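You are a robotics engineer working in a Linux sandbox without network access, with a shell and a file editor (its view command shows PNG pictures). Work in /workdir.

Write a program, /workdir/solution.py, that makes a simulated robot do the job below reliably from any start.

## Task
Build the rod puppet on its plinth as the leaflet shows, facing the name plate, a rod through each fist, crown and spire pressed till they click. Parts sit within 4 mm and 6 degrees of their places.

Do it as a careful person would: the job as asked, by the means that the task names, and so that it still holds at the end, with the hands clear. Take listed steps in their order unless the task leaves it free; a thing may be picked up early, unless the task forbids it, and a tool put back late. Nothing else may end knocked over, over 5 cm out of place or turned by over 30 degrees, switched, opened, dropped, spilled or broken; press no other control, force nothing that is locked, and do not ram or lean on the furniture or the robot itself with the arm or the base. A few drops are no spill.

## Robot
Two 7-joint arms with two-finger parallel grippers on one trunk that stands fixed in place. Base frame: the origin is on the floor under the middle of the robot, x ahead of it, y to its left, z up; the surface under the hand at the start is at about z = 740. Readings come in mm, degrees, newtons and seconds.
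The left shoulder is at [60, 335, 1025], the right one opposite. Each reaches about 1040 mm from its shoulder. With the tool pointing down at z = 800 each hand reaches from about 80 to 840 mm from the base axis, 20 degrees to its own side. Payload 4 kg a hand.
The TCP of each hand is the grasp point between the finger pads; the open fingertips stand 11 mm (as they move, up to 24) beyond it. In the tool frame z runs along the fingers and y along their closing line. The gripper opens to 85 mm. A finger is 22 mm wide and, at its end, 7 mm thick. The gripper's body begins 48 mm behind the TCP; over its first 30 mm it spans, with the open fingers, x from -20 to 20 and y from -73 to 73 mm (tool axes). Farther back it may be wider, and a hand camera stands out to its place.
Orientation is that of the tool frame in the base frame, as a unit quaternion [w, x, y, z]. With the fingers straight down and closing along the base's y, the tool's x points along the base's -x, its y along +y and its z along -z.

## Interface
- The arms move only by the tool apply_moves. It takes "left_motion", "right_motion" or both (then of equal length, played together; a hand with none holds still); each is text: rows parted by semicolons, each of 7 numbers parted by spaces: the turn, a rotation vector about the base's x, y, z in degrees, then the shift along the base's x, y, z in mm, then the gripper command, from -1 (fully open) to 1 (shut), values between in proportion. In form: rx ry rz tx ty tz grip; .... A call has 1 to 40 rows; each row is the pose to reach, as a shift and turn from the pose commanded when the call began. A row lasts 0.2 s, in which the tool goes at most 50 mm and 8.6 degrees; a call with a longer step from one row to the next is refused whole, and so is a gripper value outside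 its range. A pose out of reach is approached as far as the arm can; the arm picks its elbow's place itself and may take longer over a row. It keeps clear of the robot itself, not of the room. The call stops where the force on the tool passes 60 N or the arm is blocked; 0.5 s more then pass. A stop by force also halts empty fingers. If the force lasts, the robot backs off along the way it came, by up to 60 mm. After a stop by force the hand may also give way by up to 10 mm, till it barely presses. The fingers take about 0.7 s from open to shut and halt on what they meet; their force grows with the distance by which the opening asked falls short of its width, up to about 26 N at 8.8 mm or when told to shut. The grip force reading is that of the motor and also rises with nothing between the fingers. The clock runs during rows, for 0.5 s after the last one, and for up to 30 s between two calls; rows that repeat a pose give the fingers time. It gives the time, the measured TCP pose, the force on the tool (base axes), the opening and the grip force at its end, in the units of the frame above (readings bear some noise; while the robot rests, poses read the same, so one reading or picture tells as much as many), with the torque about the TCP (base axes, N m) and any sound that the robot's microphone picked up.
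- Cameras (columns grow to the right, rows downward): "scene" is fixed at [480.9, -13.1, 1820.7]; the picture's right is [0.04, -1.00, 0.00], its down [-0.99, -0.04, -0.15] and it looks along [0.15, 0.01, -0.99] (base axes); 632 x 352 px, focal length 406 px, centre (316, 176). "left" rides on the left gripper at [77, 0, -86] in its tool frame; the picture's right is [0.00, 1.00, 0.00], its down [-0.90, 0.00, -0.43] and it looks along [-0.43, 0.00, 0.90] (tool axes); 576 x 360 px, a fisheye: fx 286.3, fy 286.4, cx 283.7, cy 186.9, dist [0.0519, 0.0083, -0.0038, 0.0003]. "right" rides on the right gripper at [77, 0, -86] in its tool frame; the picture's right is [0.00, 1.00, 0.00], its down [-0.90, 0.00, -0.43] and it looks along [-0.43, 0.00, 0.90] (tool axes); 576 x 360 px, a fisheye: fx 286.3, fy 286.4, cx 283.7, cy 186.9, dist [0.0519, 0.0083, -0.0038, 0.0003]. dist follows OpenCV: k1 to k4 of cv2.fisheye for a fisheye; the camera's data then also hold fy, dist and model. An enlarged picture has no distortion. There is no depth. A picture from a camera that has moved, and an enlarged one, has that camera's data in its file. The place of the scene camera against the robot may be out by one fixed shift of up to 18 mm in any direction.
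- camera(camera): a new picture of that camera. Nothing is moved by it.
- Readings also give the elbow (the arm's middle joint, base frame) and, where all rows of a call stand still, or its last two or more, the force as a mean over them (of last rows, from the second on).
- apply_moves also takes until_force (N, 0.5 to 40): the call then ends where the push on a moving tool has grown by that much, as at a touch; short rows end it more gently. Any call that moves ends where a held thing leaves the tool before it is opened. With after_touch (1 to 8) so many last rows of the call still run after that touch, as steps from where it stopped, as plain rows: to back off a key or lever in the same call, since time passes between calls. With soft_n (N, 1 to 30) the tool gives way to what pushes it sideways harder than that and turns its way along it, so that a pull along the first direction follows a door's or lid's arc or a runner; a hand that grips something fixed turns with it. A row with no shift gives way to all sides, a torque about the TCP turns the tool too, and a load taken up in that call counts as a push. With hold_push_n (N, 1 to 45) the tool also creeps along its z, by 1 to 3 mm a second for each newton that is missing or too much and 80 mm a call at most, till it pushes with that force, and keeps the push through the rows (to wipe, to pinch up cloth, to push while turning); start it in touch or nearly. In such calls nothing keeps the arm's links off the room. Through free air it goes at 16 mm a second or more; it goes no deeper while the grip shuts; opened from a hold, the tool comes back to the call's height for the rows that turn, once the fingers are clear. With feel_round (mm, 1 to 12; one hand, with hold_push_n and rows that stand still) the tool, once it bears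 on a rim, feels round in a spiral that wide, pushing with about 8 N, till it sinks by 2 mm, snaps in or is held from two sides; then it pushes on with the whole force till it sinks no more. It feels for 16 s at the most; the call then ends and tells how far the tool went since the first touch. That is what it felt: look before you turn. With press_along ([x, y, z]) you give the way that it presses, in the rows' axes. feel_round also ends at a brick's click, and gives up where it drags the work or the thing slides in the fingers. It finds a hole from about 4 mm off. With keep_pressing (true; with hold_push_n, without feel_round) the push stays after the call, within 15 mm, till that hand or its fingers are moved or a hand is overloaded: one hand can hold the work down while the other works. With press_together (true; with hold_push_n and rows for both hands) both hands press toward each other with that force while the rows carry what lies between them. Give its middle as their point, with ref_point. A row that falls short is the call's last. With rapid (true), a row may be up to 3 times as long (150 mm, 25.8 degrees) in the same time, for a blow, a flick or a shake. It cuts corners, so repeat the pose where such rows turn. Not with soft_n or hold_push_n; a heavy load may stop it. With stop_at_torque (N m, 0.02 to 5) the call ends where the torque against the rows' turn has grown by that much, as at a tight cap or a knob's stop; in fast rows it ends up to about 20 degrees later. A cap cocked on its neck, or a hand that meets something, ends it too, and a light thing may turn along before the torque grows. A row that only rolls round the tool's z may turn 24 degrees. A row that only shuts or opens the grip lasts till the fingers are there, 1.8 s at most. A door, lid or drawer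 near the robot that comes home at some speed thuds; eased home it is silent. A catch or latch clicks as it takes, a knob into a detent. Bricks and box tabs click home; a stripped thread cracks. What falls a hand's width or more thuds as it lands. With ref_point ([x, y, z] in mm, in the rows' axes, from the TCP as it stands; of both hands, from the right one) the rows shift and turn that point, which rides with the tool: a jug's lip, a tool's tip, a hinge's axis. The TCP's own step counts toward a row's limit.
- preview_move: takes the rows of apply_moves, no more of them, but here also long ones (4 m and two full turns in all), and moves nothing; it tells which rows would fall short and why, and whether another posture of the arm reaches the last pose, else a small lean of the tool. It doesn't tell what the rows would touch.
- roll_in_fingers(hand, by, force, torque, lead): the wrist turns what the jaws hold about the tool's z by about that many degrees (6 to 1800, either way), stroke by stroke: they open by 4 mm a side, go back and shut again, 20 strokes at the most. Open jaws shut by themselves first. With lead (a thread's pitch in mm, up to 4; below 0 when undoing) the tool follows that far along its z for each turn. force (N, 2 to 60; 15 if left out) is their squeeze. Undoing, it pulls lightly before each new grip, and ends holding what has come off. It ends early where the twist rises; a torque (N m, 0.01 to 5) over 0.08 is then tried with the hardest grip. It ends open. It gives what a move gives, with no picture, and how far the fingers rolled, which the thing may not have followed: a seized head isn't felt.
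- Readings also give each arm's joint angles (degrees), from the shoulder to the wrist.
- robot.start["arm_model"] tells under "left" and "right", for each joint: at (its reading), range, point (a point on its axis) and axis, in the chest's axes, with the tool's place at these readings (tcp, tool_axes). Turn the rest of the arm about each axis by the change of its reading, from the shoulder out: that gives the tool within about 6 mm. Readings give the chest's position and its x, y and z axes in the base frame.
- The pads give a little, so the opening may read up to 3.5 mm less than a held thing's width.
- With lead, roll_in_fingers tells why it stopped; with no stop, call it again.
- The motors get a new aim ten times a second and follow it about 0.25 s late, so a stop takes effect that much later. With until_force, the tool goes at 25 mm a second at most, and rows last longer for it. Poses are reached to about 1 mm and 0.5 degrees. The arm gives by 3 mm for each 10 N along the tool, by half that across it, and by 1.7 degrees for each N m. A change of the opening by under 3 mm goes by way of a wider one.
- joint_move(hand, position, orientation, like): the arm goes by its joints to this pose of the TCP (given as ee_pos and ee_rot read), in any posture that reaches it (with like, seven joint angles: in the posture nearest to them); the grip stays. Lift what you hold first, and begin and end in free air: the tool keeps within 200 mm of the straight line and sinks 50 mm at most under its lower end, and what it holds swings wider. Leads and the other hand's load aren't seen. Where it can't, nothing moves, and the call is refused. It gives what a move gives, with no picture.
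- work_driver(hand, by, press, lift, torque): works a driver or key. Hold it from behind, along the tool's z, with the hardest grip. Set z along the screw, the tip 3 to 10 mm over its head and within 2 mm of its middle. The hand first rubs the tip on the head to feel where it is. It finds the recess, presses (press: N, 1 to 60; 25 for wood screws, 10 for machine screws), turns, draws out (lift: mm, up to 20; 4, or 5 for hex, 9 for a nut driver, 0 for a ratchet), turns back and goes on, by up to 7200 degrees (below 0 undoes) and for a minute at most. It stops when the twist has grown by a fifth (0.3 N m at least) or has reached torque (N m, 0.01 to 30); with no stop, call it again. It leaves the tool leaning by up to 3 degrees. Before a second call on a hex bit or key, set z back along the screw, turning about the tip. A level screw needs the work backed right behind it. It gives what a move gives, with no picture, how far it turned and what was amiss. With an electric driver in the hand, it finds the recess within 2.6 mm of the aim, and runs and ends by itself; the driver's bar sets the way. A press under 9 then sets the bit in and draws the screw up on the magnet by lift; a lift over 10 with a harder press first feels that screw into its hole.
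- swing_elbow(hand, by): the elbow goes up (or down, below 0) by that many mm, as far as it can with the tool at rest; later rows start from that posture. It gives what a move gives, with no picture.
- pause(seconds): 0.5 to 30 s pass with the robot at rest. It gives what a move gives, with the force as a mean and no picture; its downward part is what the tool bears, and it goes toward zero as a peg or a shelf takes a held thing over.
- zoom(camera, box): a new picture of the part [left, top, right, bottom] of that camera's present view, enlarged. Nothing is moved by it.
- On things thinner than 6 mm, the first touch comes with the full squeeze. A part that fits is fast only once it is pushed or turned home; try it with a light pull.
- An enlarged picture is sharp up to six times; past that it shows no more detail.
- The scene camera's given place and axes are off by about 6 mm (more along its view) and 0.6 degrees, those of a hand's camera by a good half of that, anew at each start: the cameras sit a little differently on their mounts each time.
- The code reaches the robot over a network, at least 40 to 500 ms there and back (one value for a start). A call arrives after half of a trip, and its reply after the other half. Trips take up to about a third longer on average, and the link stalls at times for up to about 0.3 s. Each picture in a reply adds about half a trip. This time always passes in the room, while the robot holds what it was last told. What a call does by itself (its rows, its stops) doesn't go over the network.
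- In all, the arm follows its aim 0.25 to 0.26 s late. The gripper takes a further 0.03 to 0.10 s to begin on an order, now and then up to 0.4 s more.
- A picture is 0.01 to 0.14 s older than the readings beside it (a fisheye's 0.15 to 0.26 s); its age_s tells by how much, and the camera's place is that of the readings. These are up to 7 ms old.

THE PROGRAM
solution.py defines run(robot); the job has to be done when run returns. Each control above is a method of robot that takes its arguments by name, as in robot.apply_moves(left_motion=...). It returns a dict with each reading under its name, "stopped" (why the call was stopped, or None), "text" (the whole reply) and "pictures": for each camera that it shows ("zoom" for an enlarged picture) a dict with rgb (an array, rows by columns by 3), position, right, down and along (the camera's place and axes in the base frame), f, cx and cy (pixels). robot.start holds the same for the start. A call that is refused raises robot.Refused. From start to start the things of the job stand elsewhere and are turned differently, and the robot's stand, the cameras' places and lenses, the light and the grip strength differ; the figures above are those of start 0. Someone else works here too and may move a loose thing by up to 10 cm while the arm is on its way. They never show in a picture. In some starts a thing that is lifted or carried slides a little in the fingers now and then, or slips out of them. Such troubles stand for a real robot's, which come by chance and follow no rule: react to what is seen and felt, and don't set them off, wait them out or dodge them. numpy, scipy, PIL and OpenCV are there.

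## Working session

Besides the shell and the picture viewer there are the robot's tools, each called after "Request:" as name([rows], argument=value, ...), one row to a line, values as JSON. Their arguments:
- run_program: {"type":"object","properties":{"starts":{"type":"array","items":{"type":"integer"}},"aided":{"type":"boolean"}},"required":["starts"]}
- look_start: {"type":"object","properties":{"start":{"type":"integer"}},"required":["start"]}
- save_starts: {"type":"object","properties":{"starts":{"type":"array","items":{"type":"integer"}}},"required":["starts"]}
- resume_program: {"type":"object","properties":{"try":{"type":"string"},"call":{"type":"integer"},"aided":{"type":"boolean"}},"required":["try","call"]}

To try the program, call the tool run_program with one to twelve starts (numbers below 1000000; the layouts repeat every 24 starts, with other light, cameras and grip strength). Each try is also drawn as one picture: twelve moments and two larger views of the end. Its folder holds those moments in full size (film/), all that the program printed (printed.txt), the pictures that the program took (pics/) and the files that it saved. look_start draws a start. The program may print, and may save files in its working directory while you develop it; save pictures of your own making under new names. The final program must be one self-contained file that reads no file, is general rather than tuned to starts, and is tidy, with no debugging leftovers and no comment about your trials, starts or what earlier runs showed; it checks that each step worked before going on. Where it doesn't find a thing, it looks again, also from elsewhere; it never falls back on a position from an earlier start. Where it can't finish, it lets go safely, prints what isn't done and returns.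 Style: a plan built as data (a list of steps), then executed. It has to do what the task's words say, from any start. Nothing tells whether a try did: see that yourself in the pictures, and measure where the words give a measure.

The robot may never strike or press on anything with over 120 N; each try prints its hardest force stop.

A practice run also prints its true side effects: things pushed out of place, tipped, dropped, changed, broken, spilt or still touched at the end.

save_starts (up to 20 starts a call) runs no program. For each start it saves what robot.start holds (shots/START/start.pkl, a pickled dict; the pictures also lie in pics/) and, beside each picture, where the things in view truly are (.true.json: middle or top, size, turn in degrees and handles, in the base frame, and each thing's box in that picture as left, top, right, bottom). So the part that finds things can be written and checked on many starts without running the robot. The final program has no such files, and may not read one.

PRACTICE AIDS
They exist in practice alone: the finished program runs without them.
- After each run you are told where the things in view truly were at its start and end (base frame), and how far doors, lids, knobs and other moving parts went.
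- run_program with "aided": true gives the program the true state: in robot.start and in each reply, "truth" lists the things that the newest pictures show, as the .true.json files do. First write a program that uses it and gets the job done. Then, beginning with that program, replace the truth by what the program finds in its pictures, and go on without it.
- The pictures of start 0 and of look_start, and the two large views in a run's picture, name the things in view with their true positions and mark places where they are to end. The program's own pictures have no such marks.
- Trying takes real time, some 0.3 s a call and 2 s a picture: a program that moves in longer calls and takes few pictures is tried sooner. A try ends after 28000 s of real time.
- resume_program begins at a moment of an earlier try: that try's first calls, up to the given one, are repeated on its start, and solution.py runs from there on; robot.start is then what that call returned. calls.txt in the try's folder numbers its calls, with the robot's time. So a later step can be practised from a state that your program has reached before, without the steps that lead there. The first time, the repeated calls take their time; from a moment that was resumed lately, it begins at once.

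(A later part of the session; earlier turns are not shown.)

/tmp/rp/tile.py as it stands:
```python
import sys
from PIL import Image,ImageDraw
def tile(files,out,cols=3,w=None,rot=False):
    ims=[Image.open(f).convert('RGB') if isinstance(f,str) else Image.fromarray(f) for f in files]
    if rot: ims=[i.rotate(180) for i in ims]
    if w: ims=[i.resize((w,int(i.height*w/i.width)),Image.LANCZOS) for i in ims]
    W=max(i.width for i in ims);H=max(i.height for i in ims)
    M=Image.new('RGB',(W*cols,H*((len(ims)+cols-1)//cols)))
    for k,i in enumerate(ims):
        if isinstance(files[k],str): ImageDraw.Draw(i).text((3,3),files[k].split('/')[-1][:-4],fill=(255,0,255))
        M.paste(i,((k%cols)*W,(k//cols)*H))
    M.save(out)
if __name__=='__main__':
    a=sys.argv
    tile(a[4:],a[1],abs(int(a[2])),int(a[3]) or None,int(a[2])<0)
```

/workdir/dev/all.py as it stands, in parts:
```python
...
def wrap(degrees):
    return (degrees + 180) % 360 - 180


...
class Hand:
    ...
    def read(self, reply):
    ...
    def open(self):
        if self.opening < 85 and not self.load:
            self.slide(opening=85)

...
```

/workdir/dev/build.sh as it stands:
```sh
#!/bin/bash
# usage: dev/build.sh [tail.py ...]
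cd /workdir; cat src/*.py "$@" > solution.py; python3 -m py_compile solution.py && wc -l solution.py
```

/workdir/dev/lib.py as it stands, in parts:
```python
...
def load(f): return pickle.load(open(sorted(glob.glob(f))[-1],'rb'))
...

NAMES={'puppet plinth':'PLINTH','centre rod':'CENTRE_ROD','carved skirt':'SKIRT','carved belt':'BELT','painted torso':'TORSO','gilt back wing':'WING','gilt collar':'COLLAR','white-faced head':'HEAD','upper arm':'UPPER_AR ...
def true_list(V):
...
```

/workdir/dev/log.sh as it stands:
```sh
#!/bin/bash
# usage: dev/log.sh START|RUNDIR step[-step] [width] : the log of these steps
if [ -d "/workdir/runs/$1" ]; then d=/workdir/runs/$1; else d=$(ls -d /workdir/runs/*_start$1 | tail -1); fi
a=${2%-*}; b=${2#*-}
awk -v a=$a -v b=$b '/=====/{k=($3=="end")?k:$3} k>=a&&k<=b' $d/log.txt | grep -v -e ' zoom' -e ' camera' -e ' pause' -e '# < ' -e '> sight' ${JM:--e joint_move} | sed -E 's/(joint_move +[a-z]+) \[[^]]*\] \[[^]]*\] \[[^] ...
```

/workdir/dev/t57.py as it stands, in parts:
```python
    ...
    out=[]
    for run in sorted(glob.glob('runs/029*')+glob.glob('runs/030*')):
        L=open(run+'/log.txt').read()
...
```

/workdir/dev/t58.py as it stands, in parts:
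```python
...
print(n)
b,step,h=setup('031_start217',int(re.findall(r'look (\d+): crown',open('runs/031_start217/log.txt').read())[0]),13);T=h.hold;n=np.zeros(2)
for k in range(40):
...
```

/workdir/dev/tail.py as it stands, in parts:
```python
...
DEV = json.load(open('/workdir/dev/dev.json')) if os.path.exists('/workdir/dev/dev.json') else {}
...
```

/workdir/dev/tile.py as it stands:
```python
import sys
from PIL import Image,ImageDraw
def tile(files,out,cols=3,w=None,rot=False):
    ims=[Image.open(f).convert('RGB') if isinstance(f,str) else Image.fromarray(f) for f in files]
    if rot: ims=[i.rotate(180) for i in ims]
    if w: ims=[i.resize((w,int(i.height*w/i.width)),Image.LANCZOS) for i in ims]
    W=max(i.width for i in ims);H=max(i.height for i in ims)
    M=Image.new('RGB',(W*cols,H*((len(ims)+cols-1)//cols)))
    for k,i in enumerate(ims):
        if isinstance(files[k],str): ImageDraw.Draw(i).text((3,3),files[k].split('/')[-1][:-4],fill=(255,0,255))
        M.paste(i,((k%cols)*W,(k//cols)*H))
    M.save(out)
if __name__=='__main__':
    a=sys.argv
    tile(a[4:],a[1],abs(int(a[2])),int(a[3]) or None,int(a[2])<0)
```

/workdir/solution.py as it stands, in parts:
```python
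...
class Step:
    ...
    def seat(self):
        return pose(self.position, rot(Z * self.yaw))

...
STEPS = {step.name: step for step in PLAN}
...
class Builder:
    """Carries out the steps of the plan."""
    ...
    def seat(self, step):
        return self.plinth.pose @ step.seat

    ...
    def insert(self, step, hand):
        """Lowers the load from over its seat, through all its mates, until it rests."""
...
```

```bash
cd /workdir; ls runs/032_start229; python3 - <<'E'
import pickle,glob
for r in sorted(glob.glob('runs/03[12]*')):
    d=pickle.load(open(sorted(glob.glob(r+'/looks/*'))[-1],'rb'))
    print(r[5:],[(t['name'].split()[-1][:5],t['tilt']) for t in d['truth'] if t['tilt']>0])
print(d['truth'][:1],[t for t in d['truth'] if 'arm' in t['name']])
E
```

```text
calls.txt
film
film.png
log.txt
looks
pics
printed.txt
scene1.pkl
solution.py
state_00.pkl
state_01.pkl
state_02.pkl
state_03.pkl
state_04.pkl
state_05.pkl
state_06.pkl
state_07.pkl
state_08.pkl
state_09.pkl
state_10.pkl
state_11.pkl
state_12.pkl
state_13.pkl
state_14.pkl
visits.pkl
031_start217 [('arm', 4), ('forea', 6), ('arm', 4), ('forea', 6), ('rod', 1)]
031_start223 [('arm', 4), ('forea', 6), ('arm', 4), ('forea', 6)]
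031_start226 [('arm', 4), ('forea', 6), ('arm', 4), ('forea', 6), ('rod', 2)]
031_start228 [('arm', 4), ('forea', 6), ('arm', 4), ('forea', 6)]
031_start230 [('arm', 4), ('forea', 6), ('arm', 4), ('forea', 6), ('rod', 1)]
031_start232 [('arm', 4), ('forea', 6), ('arm', 4), ('forea', 6)]
031_start234 [('arm', 4), ('forea', 6), ('arm', 4), ('forea', 6)]
032_start216 [('arm', 4), ('forea', 6), ('arm', 4), ('forea', 6)]
032_start220 [('arm', 4), ('forea', 6), ('arm', 4), ('forea', 6)]
032_start229 [('arm', 4), ('forea', 6), ('arm', 4), ('forea', 6)]
032_start231 [('arm', 4), ('forea', 6), ('rod', 1), ('arm', 4), ('forea', 6), ('rod', 1)]
032_start235 [('arm', 4), ('forea', 6), ('rod', 1), ('arm', 4), ('forea', 6), ('rod', 1)]
032_start237 [('arm', 4), ('forea', 6), ('arm', 4), ('forea', 6)]
032_start238 [('arm', 4), ('forea', 6), ('rod', 1), ('arm', 4), ('forea', 6)]
[{'name': 'puppet plinth', 'centre': [702.0, -124.0, 755.0], 'size': [196.0, 132.0, 30.0], 'yaw': -99.0, 'tilt': 0, 'foot_top_z': [740.0, 770.0]}] [{'name': 'upper arm', 'centre': [724.0, -77.0, 915.0], 'size': [60.0, 17.0, 57.0], 'yaw': 81.0, 'tilt': 4, 'foot_top_z': [884.0, 946.0]}, {'name': 'forearm', 'centre': [677.0, -191.0, 898.0], 'size': [18.0, 74.0, 27.0], 'yaw': -99.0, 'tilt': 6, 'foot_top_z': [880.0, 915.0]}, {'name': 'upper arm', 'centre': [708.0, -175.0, 915.0], 'size': [60.0, 17.0, 57.0], 'yaw': -99.0, 'tilt': 4, 'foot_top_z': [885.0, 946.0]}, {'name': 'forearm', 'centre': [699.0, -52.0, 898.0], 'size': [18.0, 74.0, 27.0], 'yaw': -99.0, 'tilt': 6, 'foot_top_z': [880.0, 915.0]}]
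```

View /workdir/runs/032_start229/film.png

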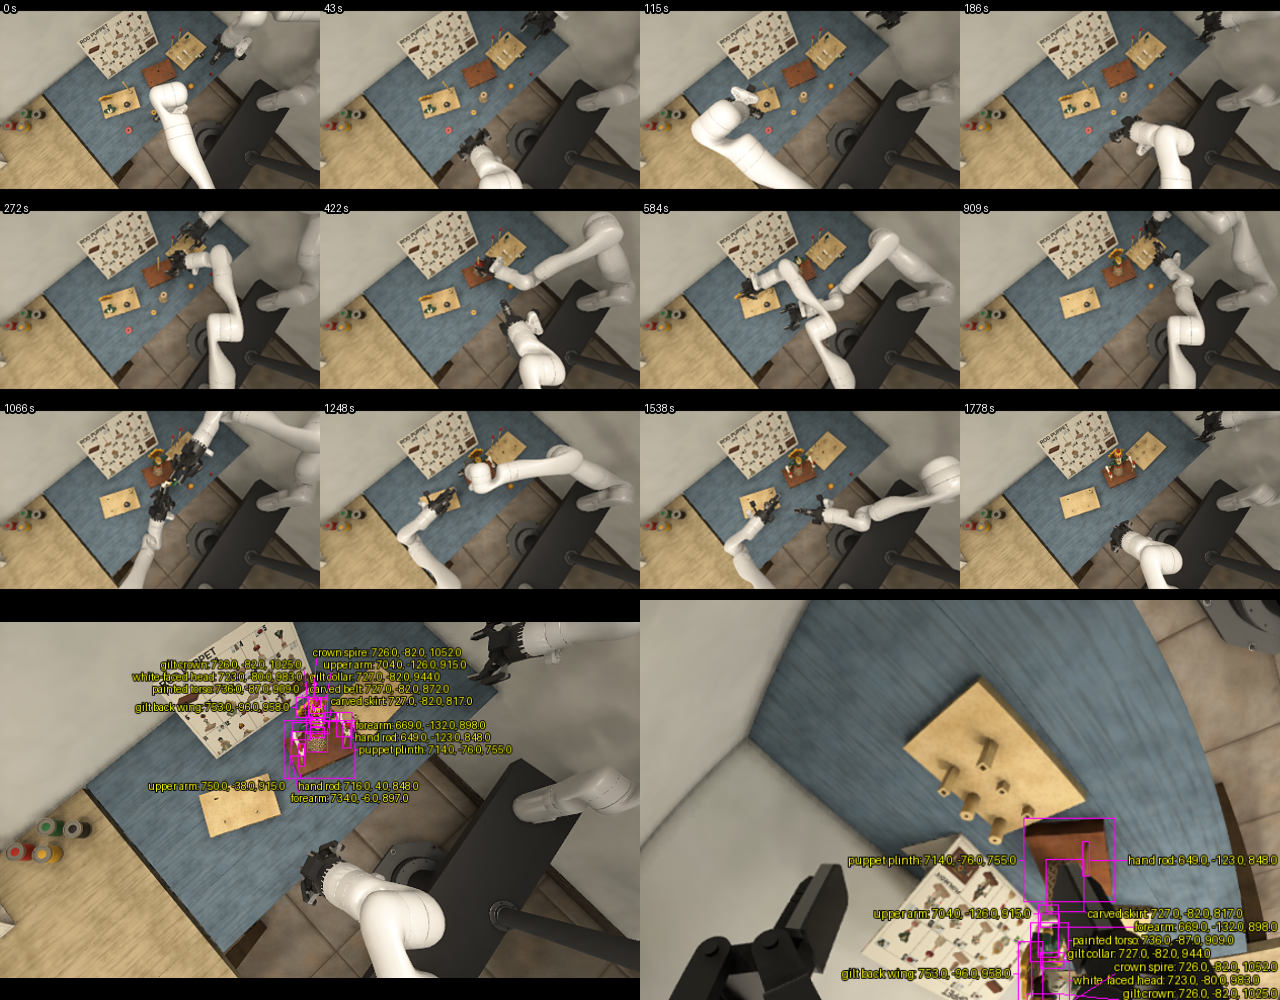

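```bash
cd /workdir && cat > dev/t59.py <<'E'
from lib import *
import re
for r in sorted(glob.glob('runs/029*')+glob.glob('runs/03*')):
    L=open(r+'/log.txt').read();out=[]
    if '===== 12' not in L: continue
    L=L[L.index('===== 12'):];P=None
    for n in sorted(set(map(int,re.findall(r'look (\d+): head m=',L))))[1:]:
        d=load(f'{r}/looks/{n:03}.pkl');T={t['name']:t for t in d['truth']};P=T.get('puppet plinth',P)
        if 'white-faced head' not in T or not P: continue
        H=d['after']['head'];m=wrap(np.degrees(np.arctan2(H[1,0],H[0,0]))-P['yaw']);tag='h' if 'head' in d['loads'].values() else 'c' if 'crown' in d['loads'].values() else '_'
        out.append(f"{tag}{wrap(T['white-faced head']['yaw']-P['yaw']):.0f}/{m:.0f}")
    print(r[5:],' '.join(out))
E
python3 dev/t59.py | cut -c1-220
```

```text
029_start170 h1/-1 h2/0 _2/1 c2/-0 c2/1 _2/1 _2/2
029_start171 h1/1 h1/0 h1/0 h1/0 h1/-0 h2/0 h2/0 _2/1 c2/-2 c2/-2 c2/-1 _3/3 _4/5
029_start174 h-1/-3 h2/-1 _2/2 c2/1 c2/1 c2/2 _2/2 _2/2
029_start176 h0/0 h0/-0 _-1/-1 c-1/-1 c-1/-2 _-1/-2 _0/-0
029_start185 h-69/-68 h-60/-59 h1/2 h0/1 _0/1 c0/3 c0/2 _0/2 _1/2
029_start191 h0/0 h0/-0 _-1/-1 c-1/0 c-1/-1 _0/1 _1/0
030_start197 h-3/-3 h0/-1 _0/-1 c0/1 c0/2 c0/2 c0/2 c0/0 c0/1 c0/1 c0/-0 c0/0 c0/0 c0/-0 c0/0 c0/2 c0/2 _-1/0 _0/-1
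030_start201 h1/2 h-1/-0 _-1/-1 c-1/0 c-1/-2 _0/0 _1/1
030_start202 h0/0 h0/-0 _-1/-1 _-1/-1 _-1/-1 _-1/-1 _-1/-1 _-1/-2 _-1/-1
030_start203 h8/4 h4/-0 _4/4 _4/7 _-3/2 c-3/-3 c-3/-3 _-3/-3 _-4/-3
030_start204 h0/-0 h0/-0 _-1/-0 c-1/-0 c-1/-1 c-1/0 c-1/-1 _0/-1 _0/-0 _0/-0 _0/-0 _0/-0 _0/-0 _0/-0
030_start206 h1/1 h0/-0 _1/0 c1/1 c1/3 c1/2 c1/1 _1/0 _1/1 _1/1 _1/1 _1/1 _1/0 _1/1
030_start212 h1/2 h-1/1 _-1/-2 c-1/-1 c-1/-0 _-1/-1 _-2/-2
031_start217 _-37/-36 h-1/-2 h1/1 h0/-0 h0/-0 _0/-0 c0/2 c0/1 _-1/-1 _-1/-2 _-1/-2
031_start223 h0/-3 h3/-1 _4/3 _4/4 _0/0 c0/-1 c0/-4 _0/-1 _-2/-1
031_start226 h-1/-0 h-1/-0 _-1/-1 c-1/-2 c-1/-4 _-1/-1 _-3/-3
031_start228 h-1/-1 h0/-0 _-1/-0 c-1/-2 c-1/0 _0/-1 _0/0
031_start230 h1/0 h1/1 h1/1 h1/0 _2/-0 c2/-1 c2/-2 _1/0 _2/2
031_start232 h3/3 h-1/-0 _-1/-1 c-1/-2 c-1/-4 _-1/-2 _-1/-2
031_start234 h0/-0 h0/-1 _0/-1 c0/-1 c0/-2 _-1/-1 _0/-1
032_start216 h0/0 h0/-0 _0/-0 c0/-1 c0/-1 _0/-1 _-1/-1
032_start220 h0/1 h0/1 _0/0 c0/-0 c0/-0 _1/-0 _0/-0
032_start229 h0/-2 h2/-0 _3/1 c3/1 c3/1 _3/2 _4/3
032_start231 h0/1 h-1/0 h-1/1 _-2/-1 c-2/2 c-2/2 _-2/0 _-1/-0
032_start235 h0/-1 h1/-1 _1/1 c1/1 c1/1 _0/1 _1/1
032_start237 h-1/-1 h0/-1 _0/-1 c0/1 c0/-0 _0/1 _-1/-2
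032_start238 h0/-1 h1/-0 _0/-0 c0/1 c0/-0 _1/0 _2/2
```

```bash
cd /workdir && cat src/90_plan.py; sed -n 110,140p dev/tail.py
```

```text
# -------------------------------------------------------------------------------------------- plan

@dataclass
class Step:
    """One part and its seat in the puppet's frame.  'through' names what it has to enter on its way
    down, each with the height above the seat at which they meet."""
    name: str
    shape: Shape
    position: tuple
    through: dict
    yaw: float = 0.0
    tenon: bool = False
    clicks: bool = False

    @property
    def seat(self):
        return pose(self.position, rot(Z * self.yaw))

    @property
    def rise(self):
        return max(self.through.values())

    @property
    def mate(self):
        """The name of what the part rests in."""
        return list(self.through)[-1]

    @property
    def touch(self):
        """The force that counts as a touch on the way in."""
        return 2.5 if self.tenon else 4.0

    @property
    def tip(self):
        """The point of the part that goes in first."""
        return -Z * self.rise * self.tenon

    def hangs_on(self, name):
        """Whether this part turns along with the one so named."""
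        return self.tenon and (self.mate == name or STEPS[self.mate].hangs_on(name))

    def covers(self, other):
        """Whether this part, once fitted, bars the other's way to its seat."""
        stacked = self.mate == other.mate == "centre rod" and self.position[2] > other.position[2]
        return stacked or other.name in self.through


PLAN = [
    Step("centre rod", CENTRE_ROD, (0, 0, -25), {"plinth": 25}),
    Step("skirt", SKIRT, (0, 0, 0), {"centre rod": 199}),
    Step("belt", BELT, (0, 0, 95), {"centre rod": 104}),
    Step("torso", TORSO, (0, 0, 109), {"centre rod": 90}),
    Step("wing", WING, (0, 30, 148.8), {"torso": 14}, tenon=True),
    Step("collar", COLLAR, (0, 0, 169), {"centre rod": 30}),
    Step("left upper arm", UPPER_ARM, (28, 0, 162.2), {"torso": 14}, tenon=True),
    Step("right upper arm", UPPER_ARM, (-28, 0, 162.2), {"torso": 14}, yaw=180, tenon=True),
    Step("left forearm", FOREARM, (72, 0, 132.2), {"left upper arm": 14}, tenon=True),
    Step("right forearm", FOREARM, (-72, 0, 132.2), {"right upper arm": 14}, tenon=True),
    Step("left hand rod", HAND_ROD, (72, -50, -22), {"left forearm": 165.7, "plinth": 22}),
    Step("right hand rod", HAND_ROD, (-72, -50, -22), {"right forearm": 165.7, "plinth": 22}),
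    Step("head", HEAD, (0, 0, 180), {"centre rod": 19}),
    Step("crown", CROWN, (0, 0, 236), {"head": 10}, clicks=True),
    Step("spire", SPIRE, (0, 0, 266), {"crown": 9}, clicks=True),
]
STEPS = {step.name: step for step in PLAN}
SEATS = {"plinth": np.eye(4), **{step.name: step.seat for step in PLAN}}
    Builder.carry_out = spy_carry_out
DEV = json.load(open('/workdir/dev/dev.json')) if os.path.exists('/workdir/dev/dev.json') else {}
ATTEMPTS = DEV.get('attempts', ATTEMPTS)
_plain_run = run
def run(robot):
    resumed = robot.start.get('time_s', 0) > 0
    robot = Spy(robot); instrument(robot)
    try:
        if resumed:
            state = pickle.load(open(DEV['state'], 'rb')); now = robot.start; robot.start = state['start']; robot.n = state['n']
            init = Builder.__init__
            def restored(self, r):
                init(self, r); sc = self.scene; self.troubles = set()
                for b in sc.things + [sc.unseen]: b.pose = state['poses'][b.name]
                sc.built = [self.bodies[n] for n in state['built']]; sc.table = state['table']; sc.surveys = state['surveys']; self.clicked = state.get('clicked', set()); self.tray_homes = {self.bodies[n]: T for n, T in state.get('tray_homes', {}).items()}
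                for h, d in zip(sc.hands, state['hands']):
                    h.aim, h.opening, h.camera.correction, h.camera.colour_table = d['aim'], d['opening'], d['correction'], d['colour_table']
                sc.hands[0].rest()
            Builder.__init__ = restored
            inner = Builder.carry_out
            Builder.carry_out = lambda self, step: None if step.name in state['built'] and self.bodies[step.name] in self.scene.built else inner(self, step)
        _plain_run(robot)
    except Exception:
        robot.note(traceback.format_exc()); print(traceback.format_exc()[-600:] if 'surveyed' not in traceback.format_exc() else 'surveyed')
    robot.note(f'===== end call {robot.n} sim {robot.t:.0f} real {time.time() - robot.t0:.0f} cpu {time.process_time():.0f} mem {resource.getrusage(0).ru_maxrss // 1024}')
```

```bash
cd /workdir && python3 - <<'E'
import sys;sys.path.insert(0,'dev');from ed import *
sub('dev/tail.py','''_plain_run = run
''','''if DEV.get('twist'):
    STEPS['head'].yaw = DEV['twist']; _finish = Builder.finish
    def twisted_finish(self):
        STEPS['head'].yaw = 0; return _finish(self)
    Builder.finish = twisted_finish
_plain_run = run
''')
E
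echo '{"attempts":7,"twist":8}' > dev/dev.json; dev/build.sh dev/tail.py; python3 -c "
import solution as s; print(s.STEPS['head'].seat.round(2))"
```

```text
2958 solution.py
[[  0.99  -0.14   0.     0.  ]
 [  0.14   0.99   0.     0.  ]
 [  0.     0.     1.   180.  ]
 [  0.     0.     0.     1.  ]]
```

Request:
run_program(starts=[1010,1011,1013,1016,1017,1025,1028], aided=true)

```text
start 1010: the program ran to its end; ended at 1714 s after 983 calls; force stops 0; side effects: none; picture: runs/033_start1010/film.png
truly, at the start (base frame, mm): puppet plinth middle [712.0, -63.0, 755.0], turned -108.0 degrees; centre rod middle [864.0, 149.0, 872.0], turned -98.0 degrees; carved skirt middle [549.0, 151.0, 787.0], turned -64.0 degrees; carved belt middle [629.0, 78.0, 747.0], turned 94.0 degrees; painted torso middle [814.0, 302.0, 790.0], turned -98.0 degrees; gilt back wing middle [884.0, 298.0, 799.0], turned -98.0 degrees; gilt collar middle [679.0, 393.0, 746.0], turned 24.0 degrees; white-faced head middle [786.0, 200.0, 793.0], turned -98.0 degrees; upper arm middle [691.0, -384.0, 795.0], turned -97.0 degrees; forearm middle [636.0, -231.0, 776.0], turned -97.0 degrees; hand rod middle [727.0, -242.0, 860.0], turned -97.0 degrees; upper arm middle [612.0, -373.0, 795.0], turned -97.0 degrees; forearm middle [629.0, -290.0, 776.0], turned -97.0 degrees; hand rod middle [719.0, -307.0, 860.0], turned -97.0 degrees; gilt crown middle [551.0, -154.0, 760.0], turned 132.0 degrees; crown spire middle [481.0, -245.0, 756.0], turned -55.0 degrees
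truly, at the end (base frame, mm): puppet plinth middle [712.0, -63.0, 755.0], turned -108.0 degrees; centre rod middle [725.0, -67.0, 857.0], turned -119.0 degrees; carved skirt middle [725.0, -67.0, 817.0], turned -126.0 degrees; carved belt middle [726.0, -67.0, 872.0], turned 47.0 degrees; painted torso middle [735.0, -71.0, 909.0], turned -107.0 degrees; gilt back wing middle [754.0, -76.0, 958.0], turned -107.0 degrees; gilt collar middle [725.0, -68.0, 944.0], turned -55.0 degrees; white-faced head middle [722.0, -66.0, 983.0], turned -107.0 degrees; upper arm middle [711.0, -115.0, 915.0], turned -107.0 degrees; forearm middle [677.0, -127.0, 898.0], turned -107.0 degrees; hand rod middle [700.0, 17.0, 848.0], turned -69.0 degrees; upper arm middle [741.0, -20.0, 915.0], turned 72.0 degrees; forearm middle [720.0, 9.0, 897.0], turned -108.0 degrees; hand rod middle [657.0, -121.0, 849.0], turned -72.0 degrees; gilt crown middle [725.0, -68.0, 1025.0], turned 163.0 degrees; crown spire middle [725.0, -68.0, 1052.0], turned -141.0 degrees
The puppet is built.

start 1011: the program ran to its end; ended at 1674 s after 1046 calls; force stops 0; side effects: none; picture: runs/033_start1011/film.png
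truly, at the start (base frame, mm): puppet plinth middle [694.0, -38.0, 755.0], turned -75.0 degrees; centre rod middle [830.0, 120.0, 872.0], turned -106.0 degrees; carved skirt middle [568.0, 133.0, 787.0], turned 25.0 degrees; carved belt middle [592.0, 284.0, 747.0], turned -115.0 degrees; painted torso middle [802.0, 278.0, 790.0], turned -106.0 degrees; gilt back wing middle [870.0, 265.0, 799.0], turned -106.0 degrees; gilt collar middle [524.0, 208.0, 746.0], turned 48.0 degrees; white-faced head middle [760.0, 181.0, 793.0], turned -106.0 degrees; upper arm middle [730.0, -460.0, 766.0], turned 45.0 degrees; forearm middle [666.0, -272.0, 776.0], turned -91.0 degrees; hand rod middle [757.0, -274.0, 860.0], turned -91.0 degrees; upper arm middle [649.0, -424.0, 792.0], turned -126.0 degrees; forearm middle [665.0, -332.0, 776.0], turned -91.0 degrees; hand rod middle [756.0, -339.0, 860.0], turned -91.0 degrees; gilt crown middle [478.0, -7.0, 760.0], turned -38.0 degrees; crown spire middle [542.0, -458.0, 756.0], turned -62.0 degrees
truly, at the end (base frame, mm): puppet plinth middle [694.0, -38.0, 755.0], turned -75.0 degrees; centre rod middle [708.0, -34.0, 857.0], turned -111.0 degrees; carved skirt middle [708.0, -34.0, 817.0], turned -20.0 degrees; carved belt middle [707.0, -34.0, 872.0], turned 180.0 degrees; painted torso middle [718.0, -31.0, 909.0], turned -74.0 degrees; gilt back wing middle [736.0, -26.0, 958.0], turned -74.0 degrees; gilt collar middle [707.0, -34.0, 944.0], turned -172.0 degrees; white-faced head middle [704.0, -35.0, 983.0], turned -77.0 degrees; upper arm middle [694.0, 13.0, 915.0], turned 106.0 degrees; forearm middle [700.0, -110.0, 897.0], turned -73.0 degrees; hand rod middle [680.0, -116.0, 849.0], turned -75.0 degrees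; upper arm middle [722.0, -82.0, 915.0], turned -74.0 degrees; forearm middle [660.0, 27.0, 898.0], turned -76.0 degrees; hand rod middle [639.0, 20.0, 849.0], turned -60.0 degrees; gilt crown middle [707.0, -34.0, 1025.0], turned -18.0 degrees; crown spire middle [707.0, -34.0, 1052.0], turned -12.0 degrees
The puppet is built.

start 1013: the program ran to its end; ended at 1620 s after 1041 calls; force stops 0; side effects: none; picture: runs/033_start1013/film.png
truly, at the start (base frame, mm): puppet plinth middle [702.0, -53.0, 755.0], turned -99.0 degrees; centre rod middle [870.0, 156.0, 872.0], turned -70.0 degrees; carved skirt middle [524.0, 12.0, 787.0], turned 140.0 degrees; carved belt middle [663.0, 141.0, 747.0], turned 129.0 degrees; painted torso middle [755.0, 268.0, 790.0], turned -70.0 degrees; gilt back wing middle [819.0, 297.0, 799.0], turned -70.0 degrees; gilt collar middle [545.0, 281.0, 746.0], turned 39.0 degrees; white-faced head middle [778.0, 164.0, 793.0], turned -70.0 degrees; upper arm middle [691.0, -486.0, 748.0], turned -129.0 degrees; forearm middle [688.0, -251.0, 776.0], turned -117.0 degrees; hand rod middle [769.0, -293.0, 860.0], turned -118.0 degrees; upper arm middle [616.0, -377.0, 795.0], turned -117.0 degrees; forearm middle [660.0, -305.0, 776.0], turned -117.0 degrees; hand rod middle [739.0, -351.0, 860.0], turned -118.0 degrees; gilt crown middle [464.0, -177.0, 760.0], turned -110.0 degrees; crown spire middle [564.0, -215.0, 756.0], turned 147.0 degrees
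truly, at the end (base frame, mm): puppet plinth middle [702.0, -53.0, 755.0], turned -99.0 degrees; centre rod middle [716.0, -55.0, 857.0], turned -66.0 degrees; carved skirt middle [715.0, -55.0, 817.0], turned -175.0 degrees; carved belt middle [716.0, -56.0, 872.0], turned 100.0 degrees; painted torso middle [726.0, -58.0, 909.0], turned -102.0 degrees; gilt back wing middle [745.0, -62.0, 958.0], turned -101.0 degrees; gilt collar middle [716.0, -56.0, 944.0], turned -48.0 degrees; white-faced head middle [711.0, -55.0, 983.0], turned -98.0 degrees; upper arm middle [726.0, -7.0, 915.0], turned 78.0 degrees; forearm middle [674.0, -120.0, 897.0], turned -101.0 degrees; hand rod middle [653.0, -116.0, 848.0], turned -100.0 degrees; upper arm middle [706.0, -105.0, 915.0], turned -101.0 degrees; forearm middle [702.0, 19.0, 898.0], turned -102.0 degrees; hand rod middle [681.0, 24.0, 848.0], turned -99.0 degrees; gilt crown middle [715.0, -55.0, 1025.0], turned -86.0 degrees; crown spire middle [715.0, -55.0, 1052.0], turned -127.0 degrees
left forearm: the fingers have no room at the left forearm
The puppet is built.

start 1016: the program ran to its end; ended at 1512 s after 954 calls; force stops 0; side effects: none; picture: runs/033_start1016/film.png
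truly, at the start (base frame, mm): puppet plinth middle [702.0, -53.0, 755.0], turned -99.0 degrees; centre rod middle [813.0, 137.0, 872.0], turned -97.0 degrees; carved skirt middle [570.0, 100.0, 787.0], turned -107.0 degrees; carved belt middle [652.0, 403.0, 747.0], turned 148.0 degrees; painted torso middle [762.0, 289.0, 790.0], turned -97.0 degrees; gilt back wing middle [831.0, 286.0, 799.0], turned -97.0 degrees; gilt collar middle [618.0, 306.0, 746.0], turned 91.0 degrees; white-faced head middle [735.0, 186.0, 793.0], turned -97.0 degrees; upper arm middle [649.0, -444.0, 795.0], turned -122.0 degrees; forearm middle [664.0, -282.0, 776.0], turned -122.0 degrees; hand rod middle [741.0, -331.0, 860.0], turned -122.0 degrees; upper arm middle [581.0, -401.0, 795.0], turned -122.0 degrees; forearm middle [631.0, -333.0, 776.0], turned -122.0 degrees; hand rod middle [706.0, -386.0, 860.0], turned -122.0 degrees; gilt crown middle [504.0, -153.0, 760.0], turned -76.0 degrees; crown spire middle [481.0, -333.0, 756.0], turned 87.0 degrees
truly, at the end (base frame, mm): puppet plinth middle [702.0, -53.0, 755.0], turned -99.0 degrees; centre rod middle [715.0, -55.0, 857.0], turned -111.0 degrees; carved skirt middle [715.0, -55.0, 817.0], turned -132.0 degrees; carved belt middle [715.0, -55.0, 872.0], turned 54.0 degrees; painted torso middle [726.0, -56.0, 909.0], turned -98.0 degrees; gilt back wing middle [745.0, -58.0, 958.0], turned -98.0 degrees; gilt collar middle [715.0, -54.0, 944.0], turned 28.0 degrees; white-faced head middle [711.0, -53.0, 983.0], turned -99.0 degrees; upper arm middle [722.0, -5.0, 915.0], turned 82.0 degrees; forearm middle [678.0, -121.0, 897.0], turned -98.0 degrees; hand rod middle [657.0, -118.0, 848.0], turned -99.0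 degrees; upper arm middle [709.0, -103.0, 915.0], turned -98.0 degrees; forearm middle [697.0, 20.0, 897.0], turned -98.0 degrees; hand rod middle [675.0, 23.0, 848.0], turned -128.0 degrees; gilt crown middle [714.0, -53.0, 1025.0], turned -170.0 degrees; crown spire middle [714.0, -53.0, 1052.0], turned 91.0 degrees
The puppet is built.

start 1017: the program ran to its end; ended at 1872 s after 953 calls; force stops 0; side effects: none; picture: runs/033_start1017/film.png
truly, at the start (base frame, mm): puppet plinth middle [710.0, -63.0, 755.0], turned -100.0 degrees; centre rod middle [819.0, 116.0, 872.0], turned -103.0 degrees; carved skirt middle [608.0, 113.0, 787.0], turned -87.0 degrees; carved belt middle [514.0, -41.0, 747.0], turned -121.0 degrees; painted torso middle [785.0, 273.0, 790.0], turned -103.0 degrees; gilt back wing middle [853.0, 262.0, 799.0], turned -103.0 degrees; gilt collar middle [578.0, 297.0, 746.0], turned 46.0 degrees; white-faced head middle [746.0, 175.0, 793.0], turned -103.0 degrees; upper arm middle [760.0, -448.0, 795.0], turned -111.0 degrees; forearm middle [743.0, -286.0, 776.0], turned -111.0 degrees; hand rod middle [828.0, -319.0, 860.0], turned -111.0 degrees; upper arm middle [685.0, -419.0, 795.0], turned -111.0 degrees; forearm middle [721.0, -342.0, 776.0], turned -111.0 degrees; hand rod middle [805.0, -379.0, 860.0], turned -111.0 degrees; gilt crown middle [483.0, -125.0, 760.0], turned 54.0 degrees; crown spire middle [547.0, -341.0, 756.0], turned 126.0 degrees
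truly, at the end (base frame, mm): puppet plinth middle [710.0, -63.0, 755.0], turned -100.0 degrees; centre rod middle [724.0, -66.0, 857.0], turned -110.0 degrees; carved skirt middle [724.0, -66.0, 817.0], turned -101.0 degrees; carved belt middle [724.0, -65.0, 872.0], turned -145.0 degrees; painted torso middle [735.0, -67.0, 909.0], turned -100.0 degrees; gilt back wing middle [753.0, -70.0, 958.0], turned -100.0 degrees; gilt collar middle [724.0, -66.0, 944.0], turned -3.0 degrees; white-faced head middle [721.0, -65.0, 983.0], turned -100.0 degrees; upper arm middle [733.0, -17.0, 915.0], turned 80.0 degrees; forearm middle [684.0, -130.0, 898.0], turned -100.0 degrees; hand rod middle [686.0, 13.0, 848.0], turned -71.0 degrees; upper arm middle [716.0, -115.0, 915.0], turned -100.0 degrees; forearm middle [708.0, 9.0, 897.0], turned -100.0 degrees; hand rod middle [662.0, -127.0, 848.0], turned -86.0 degrees; gilt crown middle [725.0, -66.0, 1025.0], turned -67.0 degrees; crown spire middle [725.0, -66.0, 1052.0], turned 174.0 degrees
The puppet is built.

start 1025: the program ran to its end; ended at 1877 s after 1128 calls; force stops 0; side effects: none; picture: runs/033_start1025/film.png
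truly, at the start (base frame, mm): puppet plinth middle [665.0, -60.0, 755.0], turned 64.0 degrees; centre rod middle [818.0, 166.0, 872.0], turned -74.0 degrees; carved skirt middle [537.0, 52.0, 787.0], turned -137.0 degrees; carved belt middle [607.0, 101.0, 747.0], turned 103.0 degrees; painted torso middle [712.0, 286.0, 790.0], turned -74.0 degrees; gilt back wing middle [777.0, 311.0, 799.0], turned -74.0 degrees; gilt collar middle [581.0, 178.0, 746.0], turned 136.0 degrees; white-faced head middle [727.0, 181.0, 793.0], turned -74.0 degrees; upper arm middle [725.0, -407.0, 768.0], turned -31.0 degrees; forearm middle [658.0, -311.0, 776.0], turned -90.0 degrees; hand rod middle [750.0, -310.0, 860.0], turned -90.0 degrees; upper arm middle [730.0, -469.0, 768.0], turned 148.0 degrees; forearm middle [633.0, -369.0, 766.0], turned -146.0 degrees; hand rod middle [750.0, -375.0, 860.0], turned -90.0 degrees; gilt crown middle [484.0, -283.0, 760.0], turned 75.0 degrees; crown spire middle [539.0, -160.0, 756.0], turned -123.0 degrees
truly, at the end (base frame, mm): puppet plinth middle [665.0, -60.0, 755.0], turned 64.0 degrees; centre rod middle [652.0, -54.0, 857.0], turned -104.0 degrees; carved skirt middle [652.0, -53.0, 817.0], turned -162.0 degrees; carved belt middle [651.0, -55.0, 872.0], turned 65.0 degrees; painted torso middle [642.0, -50.0, 909.0], turned 64.0 degrees; gilt back wing middle [624.0, -42.0, 958.0], turned 64.0 degrees; gilt collar middle [651.0, -54.0, 944.0], turned 92.0 degrees; white-faced head middle [654.0, -56.0, 983.0], turned 69.0 degrees; upper arm middle [673.0, -10.0, 915.0], turned 64.0 degrees; forearm middle [646.0, -131.0, 897.0], turned 64.0 degrees; hand rod middle [728.0, -13.0, 848.0], turned 19.0 degrees; upper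 arm middle [629.0, -99.0, 915.0], turned -116.0 degrees; forearm middle [707.0, -3.0, 898.0], turned 64.0 degrees; hand rod middle [664.0, -141.0, 848.0], turned -72.0 degrees; gilt crown middle [651.0, -55.0, 1025.0], turned 114.0 degrees; crown spire middle [651.0, -55.0, 1052.0], turned 174.0 degrees
left forearm: the left forearm has turned in the fingers
head: the head isn't home
head: the head isn't home
head: the head isn't home
head: the crown covers the seat of the head
head: the head isn't home
head: the head isn't home
head: the head isn't home
Stopped, as the head couldn't be fitted.
Not done: head

start 1028: the program ran to its end; ended at 1869 s after 1030 calls; force stops 0; side effects: none; picture: runs/033_start1028/film.png
truly, at the start (base frame, mm): puppet plinth middle [709.0, -65.0, 755.0], turned -98.0 degrees; centre rod middle [887.0, 165.0, 872.0], turned -73.0 degrees; carved skirt middle [580.0, 104.0, 787.0], turned -146.0 degrees; carved belt middle [549.0, 9.0, 747.0], turned -168.0 degrees; painted torso middle [779.0, 284.0, 790.0], turned -73.0 degrees; gilt back wing middle [844.0, 309.0, 799.0], turned -73.0 degrees; gilt collar middle [525.0, 160.0, 746.0], turned -60.0 degrees; white-faced head middle [795.0, 179.0, 793.0], turned -73.0 degrees; upper arm middle [729.0, -416.0, 795.0], turned -91.0 degrees; forearm middle [657.0, -270.0, 776.0], turned -91.0 degrees; hand rod middle [748.0, -271.0, 860.0], turned -91.0 degrees; upper arm middle [565.0, -433.0, 748.0], turned -36.0 degrees; forearm middle [656.0, -330.0, 776.0], turned -91.0 degrees; hand rod middle [747.0, -336.0, 860.0], turned -91.0 degrees; gilt crown middle [475.0, -212.0, 760.0], turned 148.0 degrees; crown spire middle [513.0, -148.0, 756.0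], turned 43.0 degrees
truly, at the end (base frame, mm): puppet plinth middle [709.0, -64.0, 755.0], turned -98.0 degrees; centre rod middle [723.0, -65.0, 857.0], turned -85.0 degrees; carved skirt middle [724.0, -66.0, 817.0], turned 177.0 degrees; carved belt middle [723.0, -66.0, 872.0], turned 151.0 degrees; painted torso middle [733.0, -67.0, 909.0], turned -99.0 degrees; gilt back wing middle [752.0, -70.0, 958.0], turned -99.0 degrees; gilt collar middle [723.0, -65.0, 944.0], turned 168.0 degrees; white-faced head middle [719.0, -64.0, 983.0], turned -99.0 degrees; upper arm middle [716.0, -115.0, 915.0], turned -99.0 degrees; forearm middle [706.0, 9.0, 898.0], turned -99.0 degrees; hand rod middle [685.0, 13.0, 848.0], turned -38.0 degrees; upper arm middle [731.0, -16.0, 915.0], turned 81.0 degrees; forearm middle [684.0, -131.0, 897.0], turned -99.0 degrees; hand rod middle [663.0, -130.0, 848.0], turned -67.0 degrees; gilt crown middle [724.0, -65.0, 1027.0], turned -31.0 degrees; crown spire middle [724.0, -65.0, 1053.0], turned 62.0 degrees
The puppet is built.
```

```bash
cd /workdir; dev/log.sh 033_start1028 13-14 175 | grep -v -E "^(doubt|> watch)" | awk '/> press crown/{p=1} p' | head -80; grep -n snap runs/033_start1028/log.txt | cut -c1-60
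```

```text
> press crown right
925 1670s mv R 22r -0.1 0 0 0.1 0.3 -18.5 1 12 -> [719.8,-63.7,1030.6] [-0.1,-0.2,1.6] 41.6 TOUCH 21
926 1671s mv R 3r 0 0 0 0 0.7 2 1 -> [720.1,-63,1031.6] [0.1,0.1,-0.3] 41.6 
927 1673s mv R 3r 0 0 0 0 0 0 -0.2 -> [720.1,-63.2,1031.9] [-0.5,0.7,-0.6] 51.7 
928 1675s mv R 7r 0 0 0 -15.9 8.3 17.4 -0.2 8 -> [704.7,-55.2,1051] [0,0.1,-0.2] 51.7 
929 1676s mv R 4r 0 0 0 -25.5 13.3 27.9 -0.2 -> [678.7,-41.1,1078] [-0.3,-0.4,-0.5] 51.7 
> check crown
look 78: crown m=0.90 L=1230 d=[0.5 -0.8 -0.9] r=[0.7 0.1 1.2] E=[-0.5 0.2 0.3] tilt 0/0
look 78: head m=0.72 L=840 d=[-0.8 0.7 0.1] r=[0.6 -0.1 -0.7] E=[-0.2 0.1 0.2] yaw+1 tilt 1/0
===== 14 spire call 934 sim 1678 real 1875 cpu 169 mem 474
> pickings spire
935 1684s mv R 2r 0 0 0 0 0 0 -1 -> [678.8,-41.2,1077.8] [-0.1,-0.1,0.7] 85.3 
look 79: spire m=0.90 L=262 d=[0.1 -0.1 0 ] r=[-0 -0 -0] E=[-0.1 -0.3 0.1] tilt 0/0
grasp at [13 1 23] z=[-0.86 -0.05 -0.5 ] y=[-0.06 1 -0 ] w=18.0; world z=[-0.25 -0.83 -0.5 ]
> grip left spire
945 1704s mv L 6r 0 0 0 -6.2 -20.8 -12.5 0.3 -> [526.8,-102.4,783.8] [0.6,-0.6,0.2] 28.6 
946 1706s mv L 8r 0 0 0 -8.1 -26.5 -16 0.3 5 -> [519.1,-129.8,766.7] [0.5,0.1,-0.5] 28.6 
947 1708s mv L 6r 0 0 0 -2.3 -6.8 -3.6 0.3 5 -> [516.8,-136.2,763.3] [0.7,0.3,-0.2] 28.6 
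948 1710s mv L 2r 0 0 0 0 0 0 1 -> [516.8,-136.2,763.4] [0.2,1,-0.5] 17.6 
949 1713s mv L 12r 0 0 0 0 0 65 1 -> [515.6,-136.7,829.8] [0.3,-0.2,0.3] 17.6 
> fit_part spire left
> enter spire left crown
look 80: spire m=0.84 L=351 d=[0.2 -0.1 1 ] r=[-0.7 0.5 0.1] E=[0.1 0.3 1.6] tilt 1/1
look 80: crown m=0.83 L=892 d=[-0 0.6 0.8] r=[0 0.1 0 ] E=[-0.5 0.1 1.5] tilt 0/0
960 1734s mv L 10r 0.4 -0.5 0 -0.5 0.1 -26.5 1 4 -> [720.6,-52.7,1080.4] [-0.4,-0.2,0] 17.6 
look 81: spire m=0.81 L=342 d=[0.2 0.3 0.3] r=[-0.1 -0.1 0.2] E=[0 0.9 1.2] tilt 1/0
look 81: crown m=0.82 L=800 d=[0.2 0.9 0.1] r=[-0.2 0.3 -0.8] E=[-0.3 0.2 1.5] tilt 0/0
966 1740s mv L 5r 0.7 0 0 -0.1 0.1 -7.2 1 4 -> [720.7,-52.5,1072.6] [-0.2,-0.4,0] 17.6 
967 1741s mv L 4r -0.4 -0.2 0 -0.2 0 -2.7 1 4 -> [719.5,-53.2,1070.3] [-0.4,0.5,-1] 17.6 
969 1746s mv L 13r 0.2 0.2 0 0.4 0.4 -6 1 4 -> [719.7,-52,1064.4] [-0.2,-0.1,1.2] 17.6 
> settle spire left
> press spire left
970 1751s mv L 21r 0.1 0.2 0 0.2 -0.2 -17.7 1 12 -> [721,-53,1059.3] [0.4,-1.1,0.8] 17.6 TOUCH 20
971 1752s mv L 3r 0 0 0 1 -0.6 2 1 -> [721.1,-53.7,1061.4] [-0.2,-0.3,-0.3] 17.6 
972 1754s mv L 3r 0 0 0 0 0 0 0.4 -> [721.1,-53.7,1061] [0.3,-0.7,0.5] 27.4 
973 1756s mv L 7r 0 0 0 -4.1 21.1 12.8 0.4 8 -> [717.3,-31.6,1074.5] [0.6,-0.6,-0.8] 27.4 
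974 1757s mv L 4r 0 0 0 -6.5 33.8 20.4 0.4 -> [710.1,1.8,1095.3] [-0.6,-0.4,0.6] 27.4 
> check spire
look 82: spire m=0.90 L=413 d=[-0.9 1.1 -2.8] r=[0.8 -0.2 -0.1] E=[-0.3 0.1 0.3] tilt 1/0
look 82: crown m=0.85 L=992 d=[0.1 0.7 -0.5] r=[0.2 0.3 -0.9] E=[-0.3 0.3 1.3] tilt 0/0
> inspect
look 83: skirt m=0.97 L=1218 d=[1.5 0.7 -0.2] r=[-0.3 0.2 -0.2] E=[-0.6 0.8 1.9] tilt 0/0
look 83: belt m=0.85 L=1338 d=[0.3 0.4 0 ] r=[1.3 -0.8 0 ] E=[-0.1 0.5 2.2] tilt 1/0
look 83: torso m=0.89 L=1309 d=[-0.2 0 -0.4] r=[0.1 -0.3 0 ] E=[-0.7 0.2 1.2] yaw+0 tilt 0/0
look 83: wing m=0.72 L=1976 d=[0.5 -0.3 -1 ] r=[0.8 0.2 -1.2] E=[0.5 0.3 0.9] yaw0 tilt 0/0
look 83: collar m=0.87 L=868 d=[-0.2 0.2 -0.4] r=[0.4 -0.7 -0.6] E=[-0.4 -0.1 1.7] tilt 1/0
look 83: left upper arm m=0.86 L=1453 d=[1.2 -0.4 -0.3] r=[0.7 -1.7 0.7] E=[-0.2 0.5 1.4] yaw+0 tilt 4/4
look 83: right upper arm m=0.82 L=1018 d=[0.8 -0.3 -0.6] r=[0.5 -1 -0.5] E=[-0.6 -0.1 1.5] yaw-1 tilt 3/4
look 83: left forearm m=0.89 L=1418 d=[0.5 -0 -0.6] r=[0.3 -0.2 0.1] E=[-0.8 -0.2 1.7] yaw0 tilt 6/6
look 83: right forearm m=0.86 L=1406 d=[-0.1 0.4 -0.5] r=[0.2 -0.2 -0.1] E=[-0.1 0.1 0.8] yaw+0 tilt 6/6
look 83: left hand rod m=0.96 L=2091 d=[-0.1 0.1 -0.4] r=[-0.1 -0.1 -0.2] E=[-0.1 0.3 1.6] tilt 0/0
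look 83: right hand rod m=0.92 L=2088 d=[0.8 0.5 -0.5] r=[0.1 -0.5 0.3] E=[-0.3 0.3 0.7] tilt 1/1
look 83: head m=0.78 L=2175 d=[0.4 0.2 0.3] r=[-0.5 -1.4 -2.8] E=[-0 0.1 1.5] yaw-1 tilt 2/0
look 83: crown m=0.81 L=2047 d=[0.1 -0.1 -0.1] r=[-0.1 0.5 -0.2] E=[-0.2 0.2 1.2] tilt 1/0
look 83: spire m=0.89 L=777 d=[-0.3 -0.1 0.2] r=[-0.3 -0.1 -0 ] E=[-0.6 -0 0.5] tilt 1/0
===== 14 spire call 999 sim 1799 real 2070 cpu 181 mem 474
> adjust head
1000 1808s mv L 2r 0 0 0 0 0 0 -1 -> [542,-46.3,1074.4] [0,0.4,0] 85.1 
look 84: head m=0.78 L=523 d=[0.9 -0.1 -0.9] r=[-0.2 0.2 1.1] E=[0.9 -0 0.6] yaw+0 tilt 1/0
grasp at [-0 -4 45] z=[-0 0.97 -0.26] y=[-1 0 0] w=39.2; world z=[0.97 0.01 -0.24]
> grip right head
1012 1832s mv R 6r -0.2 0.2 1.1 25.3 -1.1 -6.6 -0.2 -> [678.9,-65.6,1004.9] [0,-0.2,1.1] 49.3 
1013 1835s mv R 9r 0 0 0 31.1 0.2 -7.6 -0.2 5 -> [710.3,-65.8,997] [1,0.6,-0.6] 49.3 
1014 1837s mv R 5r 0 0 0 7.8 0.4 -1.5 -0.2 5 -> [717.7,-64,996] [0.4,0.2,-0.1] 49.3 
1015 1838s mv R 2r 0 0 0 0 0 0 1 -> [717.7,-64,995.9] [0,-0.7,-0.3] 38.5 {'heard': 'pop'}
1017 1842s mv R 10r 0 0 -8.4 0.1 1 0.1 1 6 -> [717.5,-63.9,996.1] [0.3,0.9,0.1] 38.5 
> settle head right
1018 1845s mv R 7r 0 0 -0.1 0.2 0.3 -4 1 4 -> [718.9,-64.1,995.6] [-0.3,-1.1,0.7] 38.5 TOUCH 6
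1019 1846s mv R 3r 0 0 0 0 0 0 -0.1 -> [718.9,-64,995.6] [0.1,0,-0.6] 49.3 
1020 1848s mv R 7r 0 0 0 -24.1 3.4 5.9 -0.1 8 -> [694.4,-59.6,1001.5] [0,0.8,0.1] 49.3 
1021 1850s mv R 4r 0 0 0 -38.5 5.5 9.5 -0.1 -> [656,-54.9,1010.6] [1.3,0.1,-0.5] 48.6 
> check head
look 85: head m=0.79 L=1069 d=[-0.9 1.3 0.6] r=[0.1 0.2 -0.6] E=[1 -0.1 1 ] yaw+0 tilt 1/0
look 85: centre rod m=0.79 L=1051 d=[-0.1 0.4 -0.5] r=[-0.2 -0.1 -1.5] E=[-0.3 -0.4 0.5] tilt 0/0
===== end call 1030 sim 1868 real 2175 cpu 183 mem 474
1340:925 1670s apply_moves R 22r -0.1 -0.0 0.0 0.1 0.3 -18.5
1407:970 1751s apply_moves L 21r 0.1 0.2 -0.0 0.2 -0.2 -17.7
```

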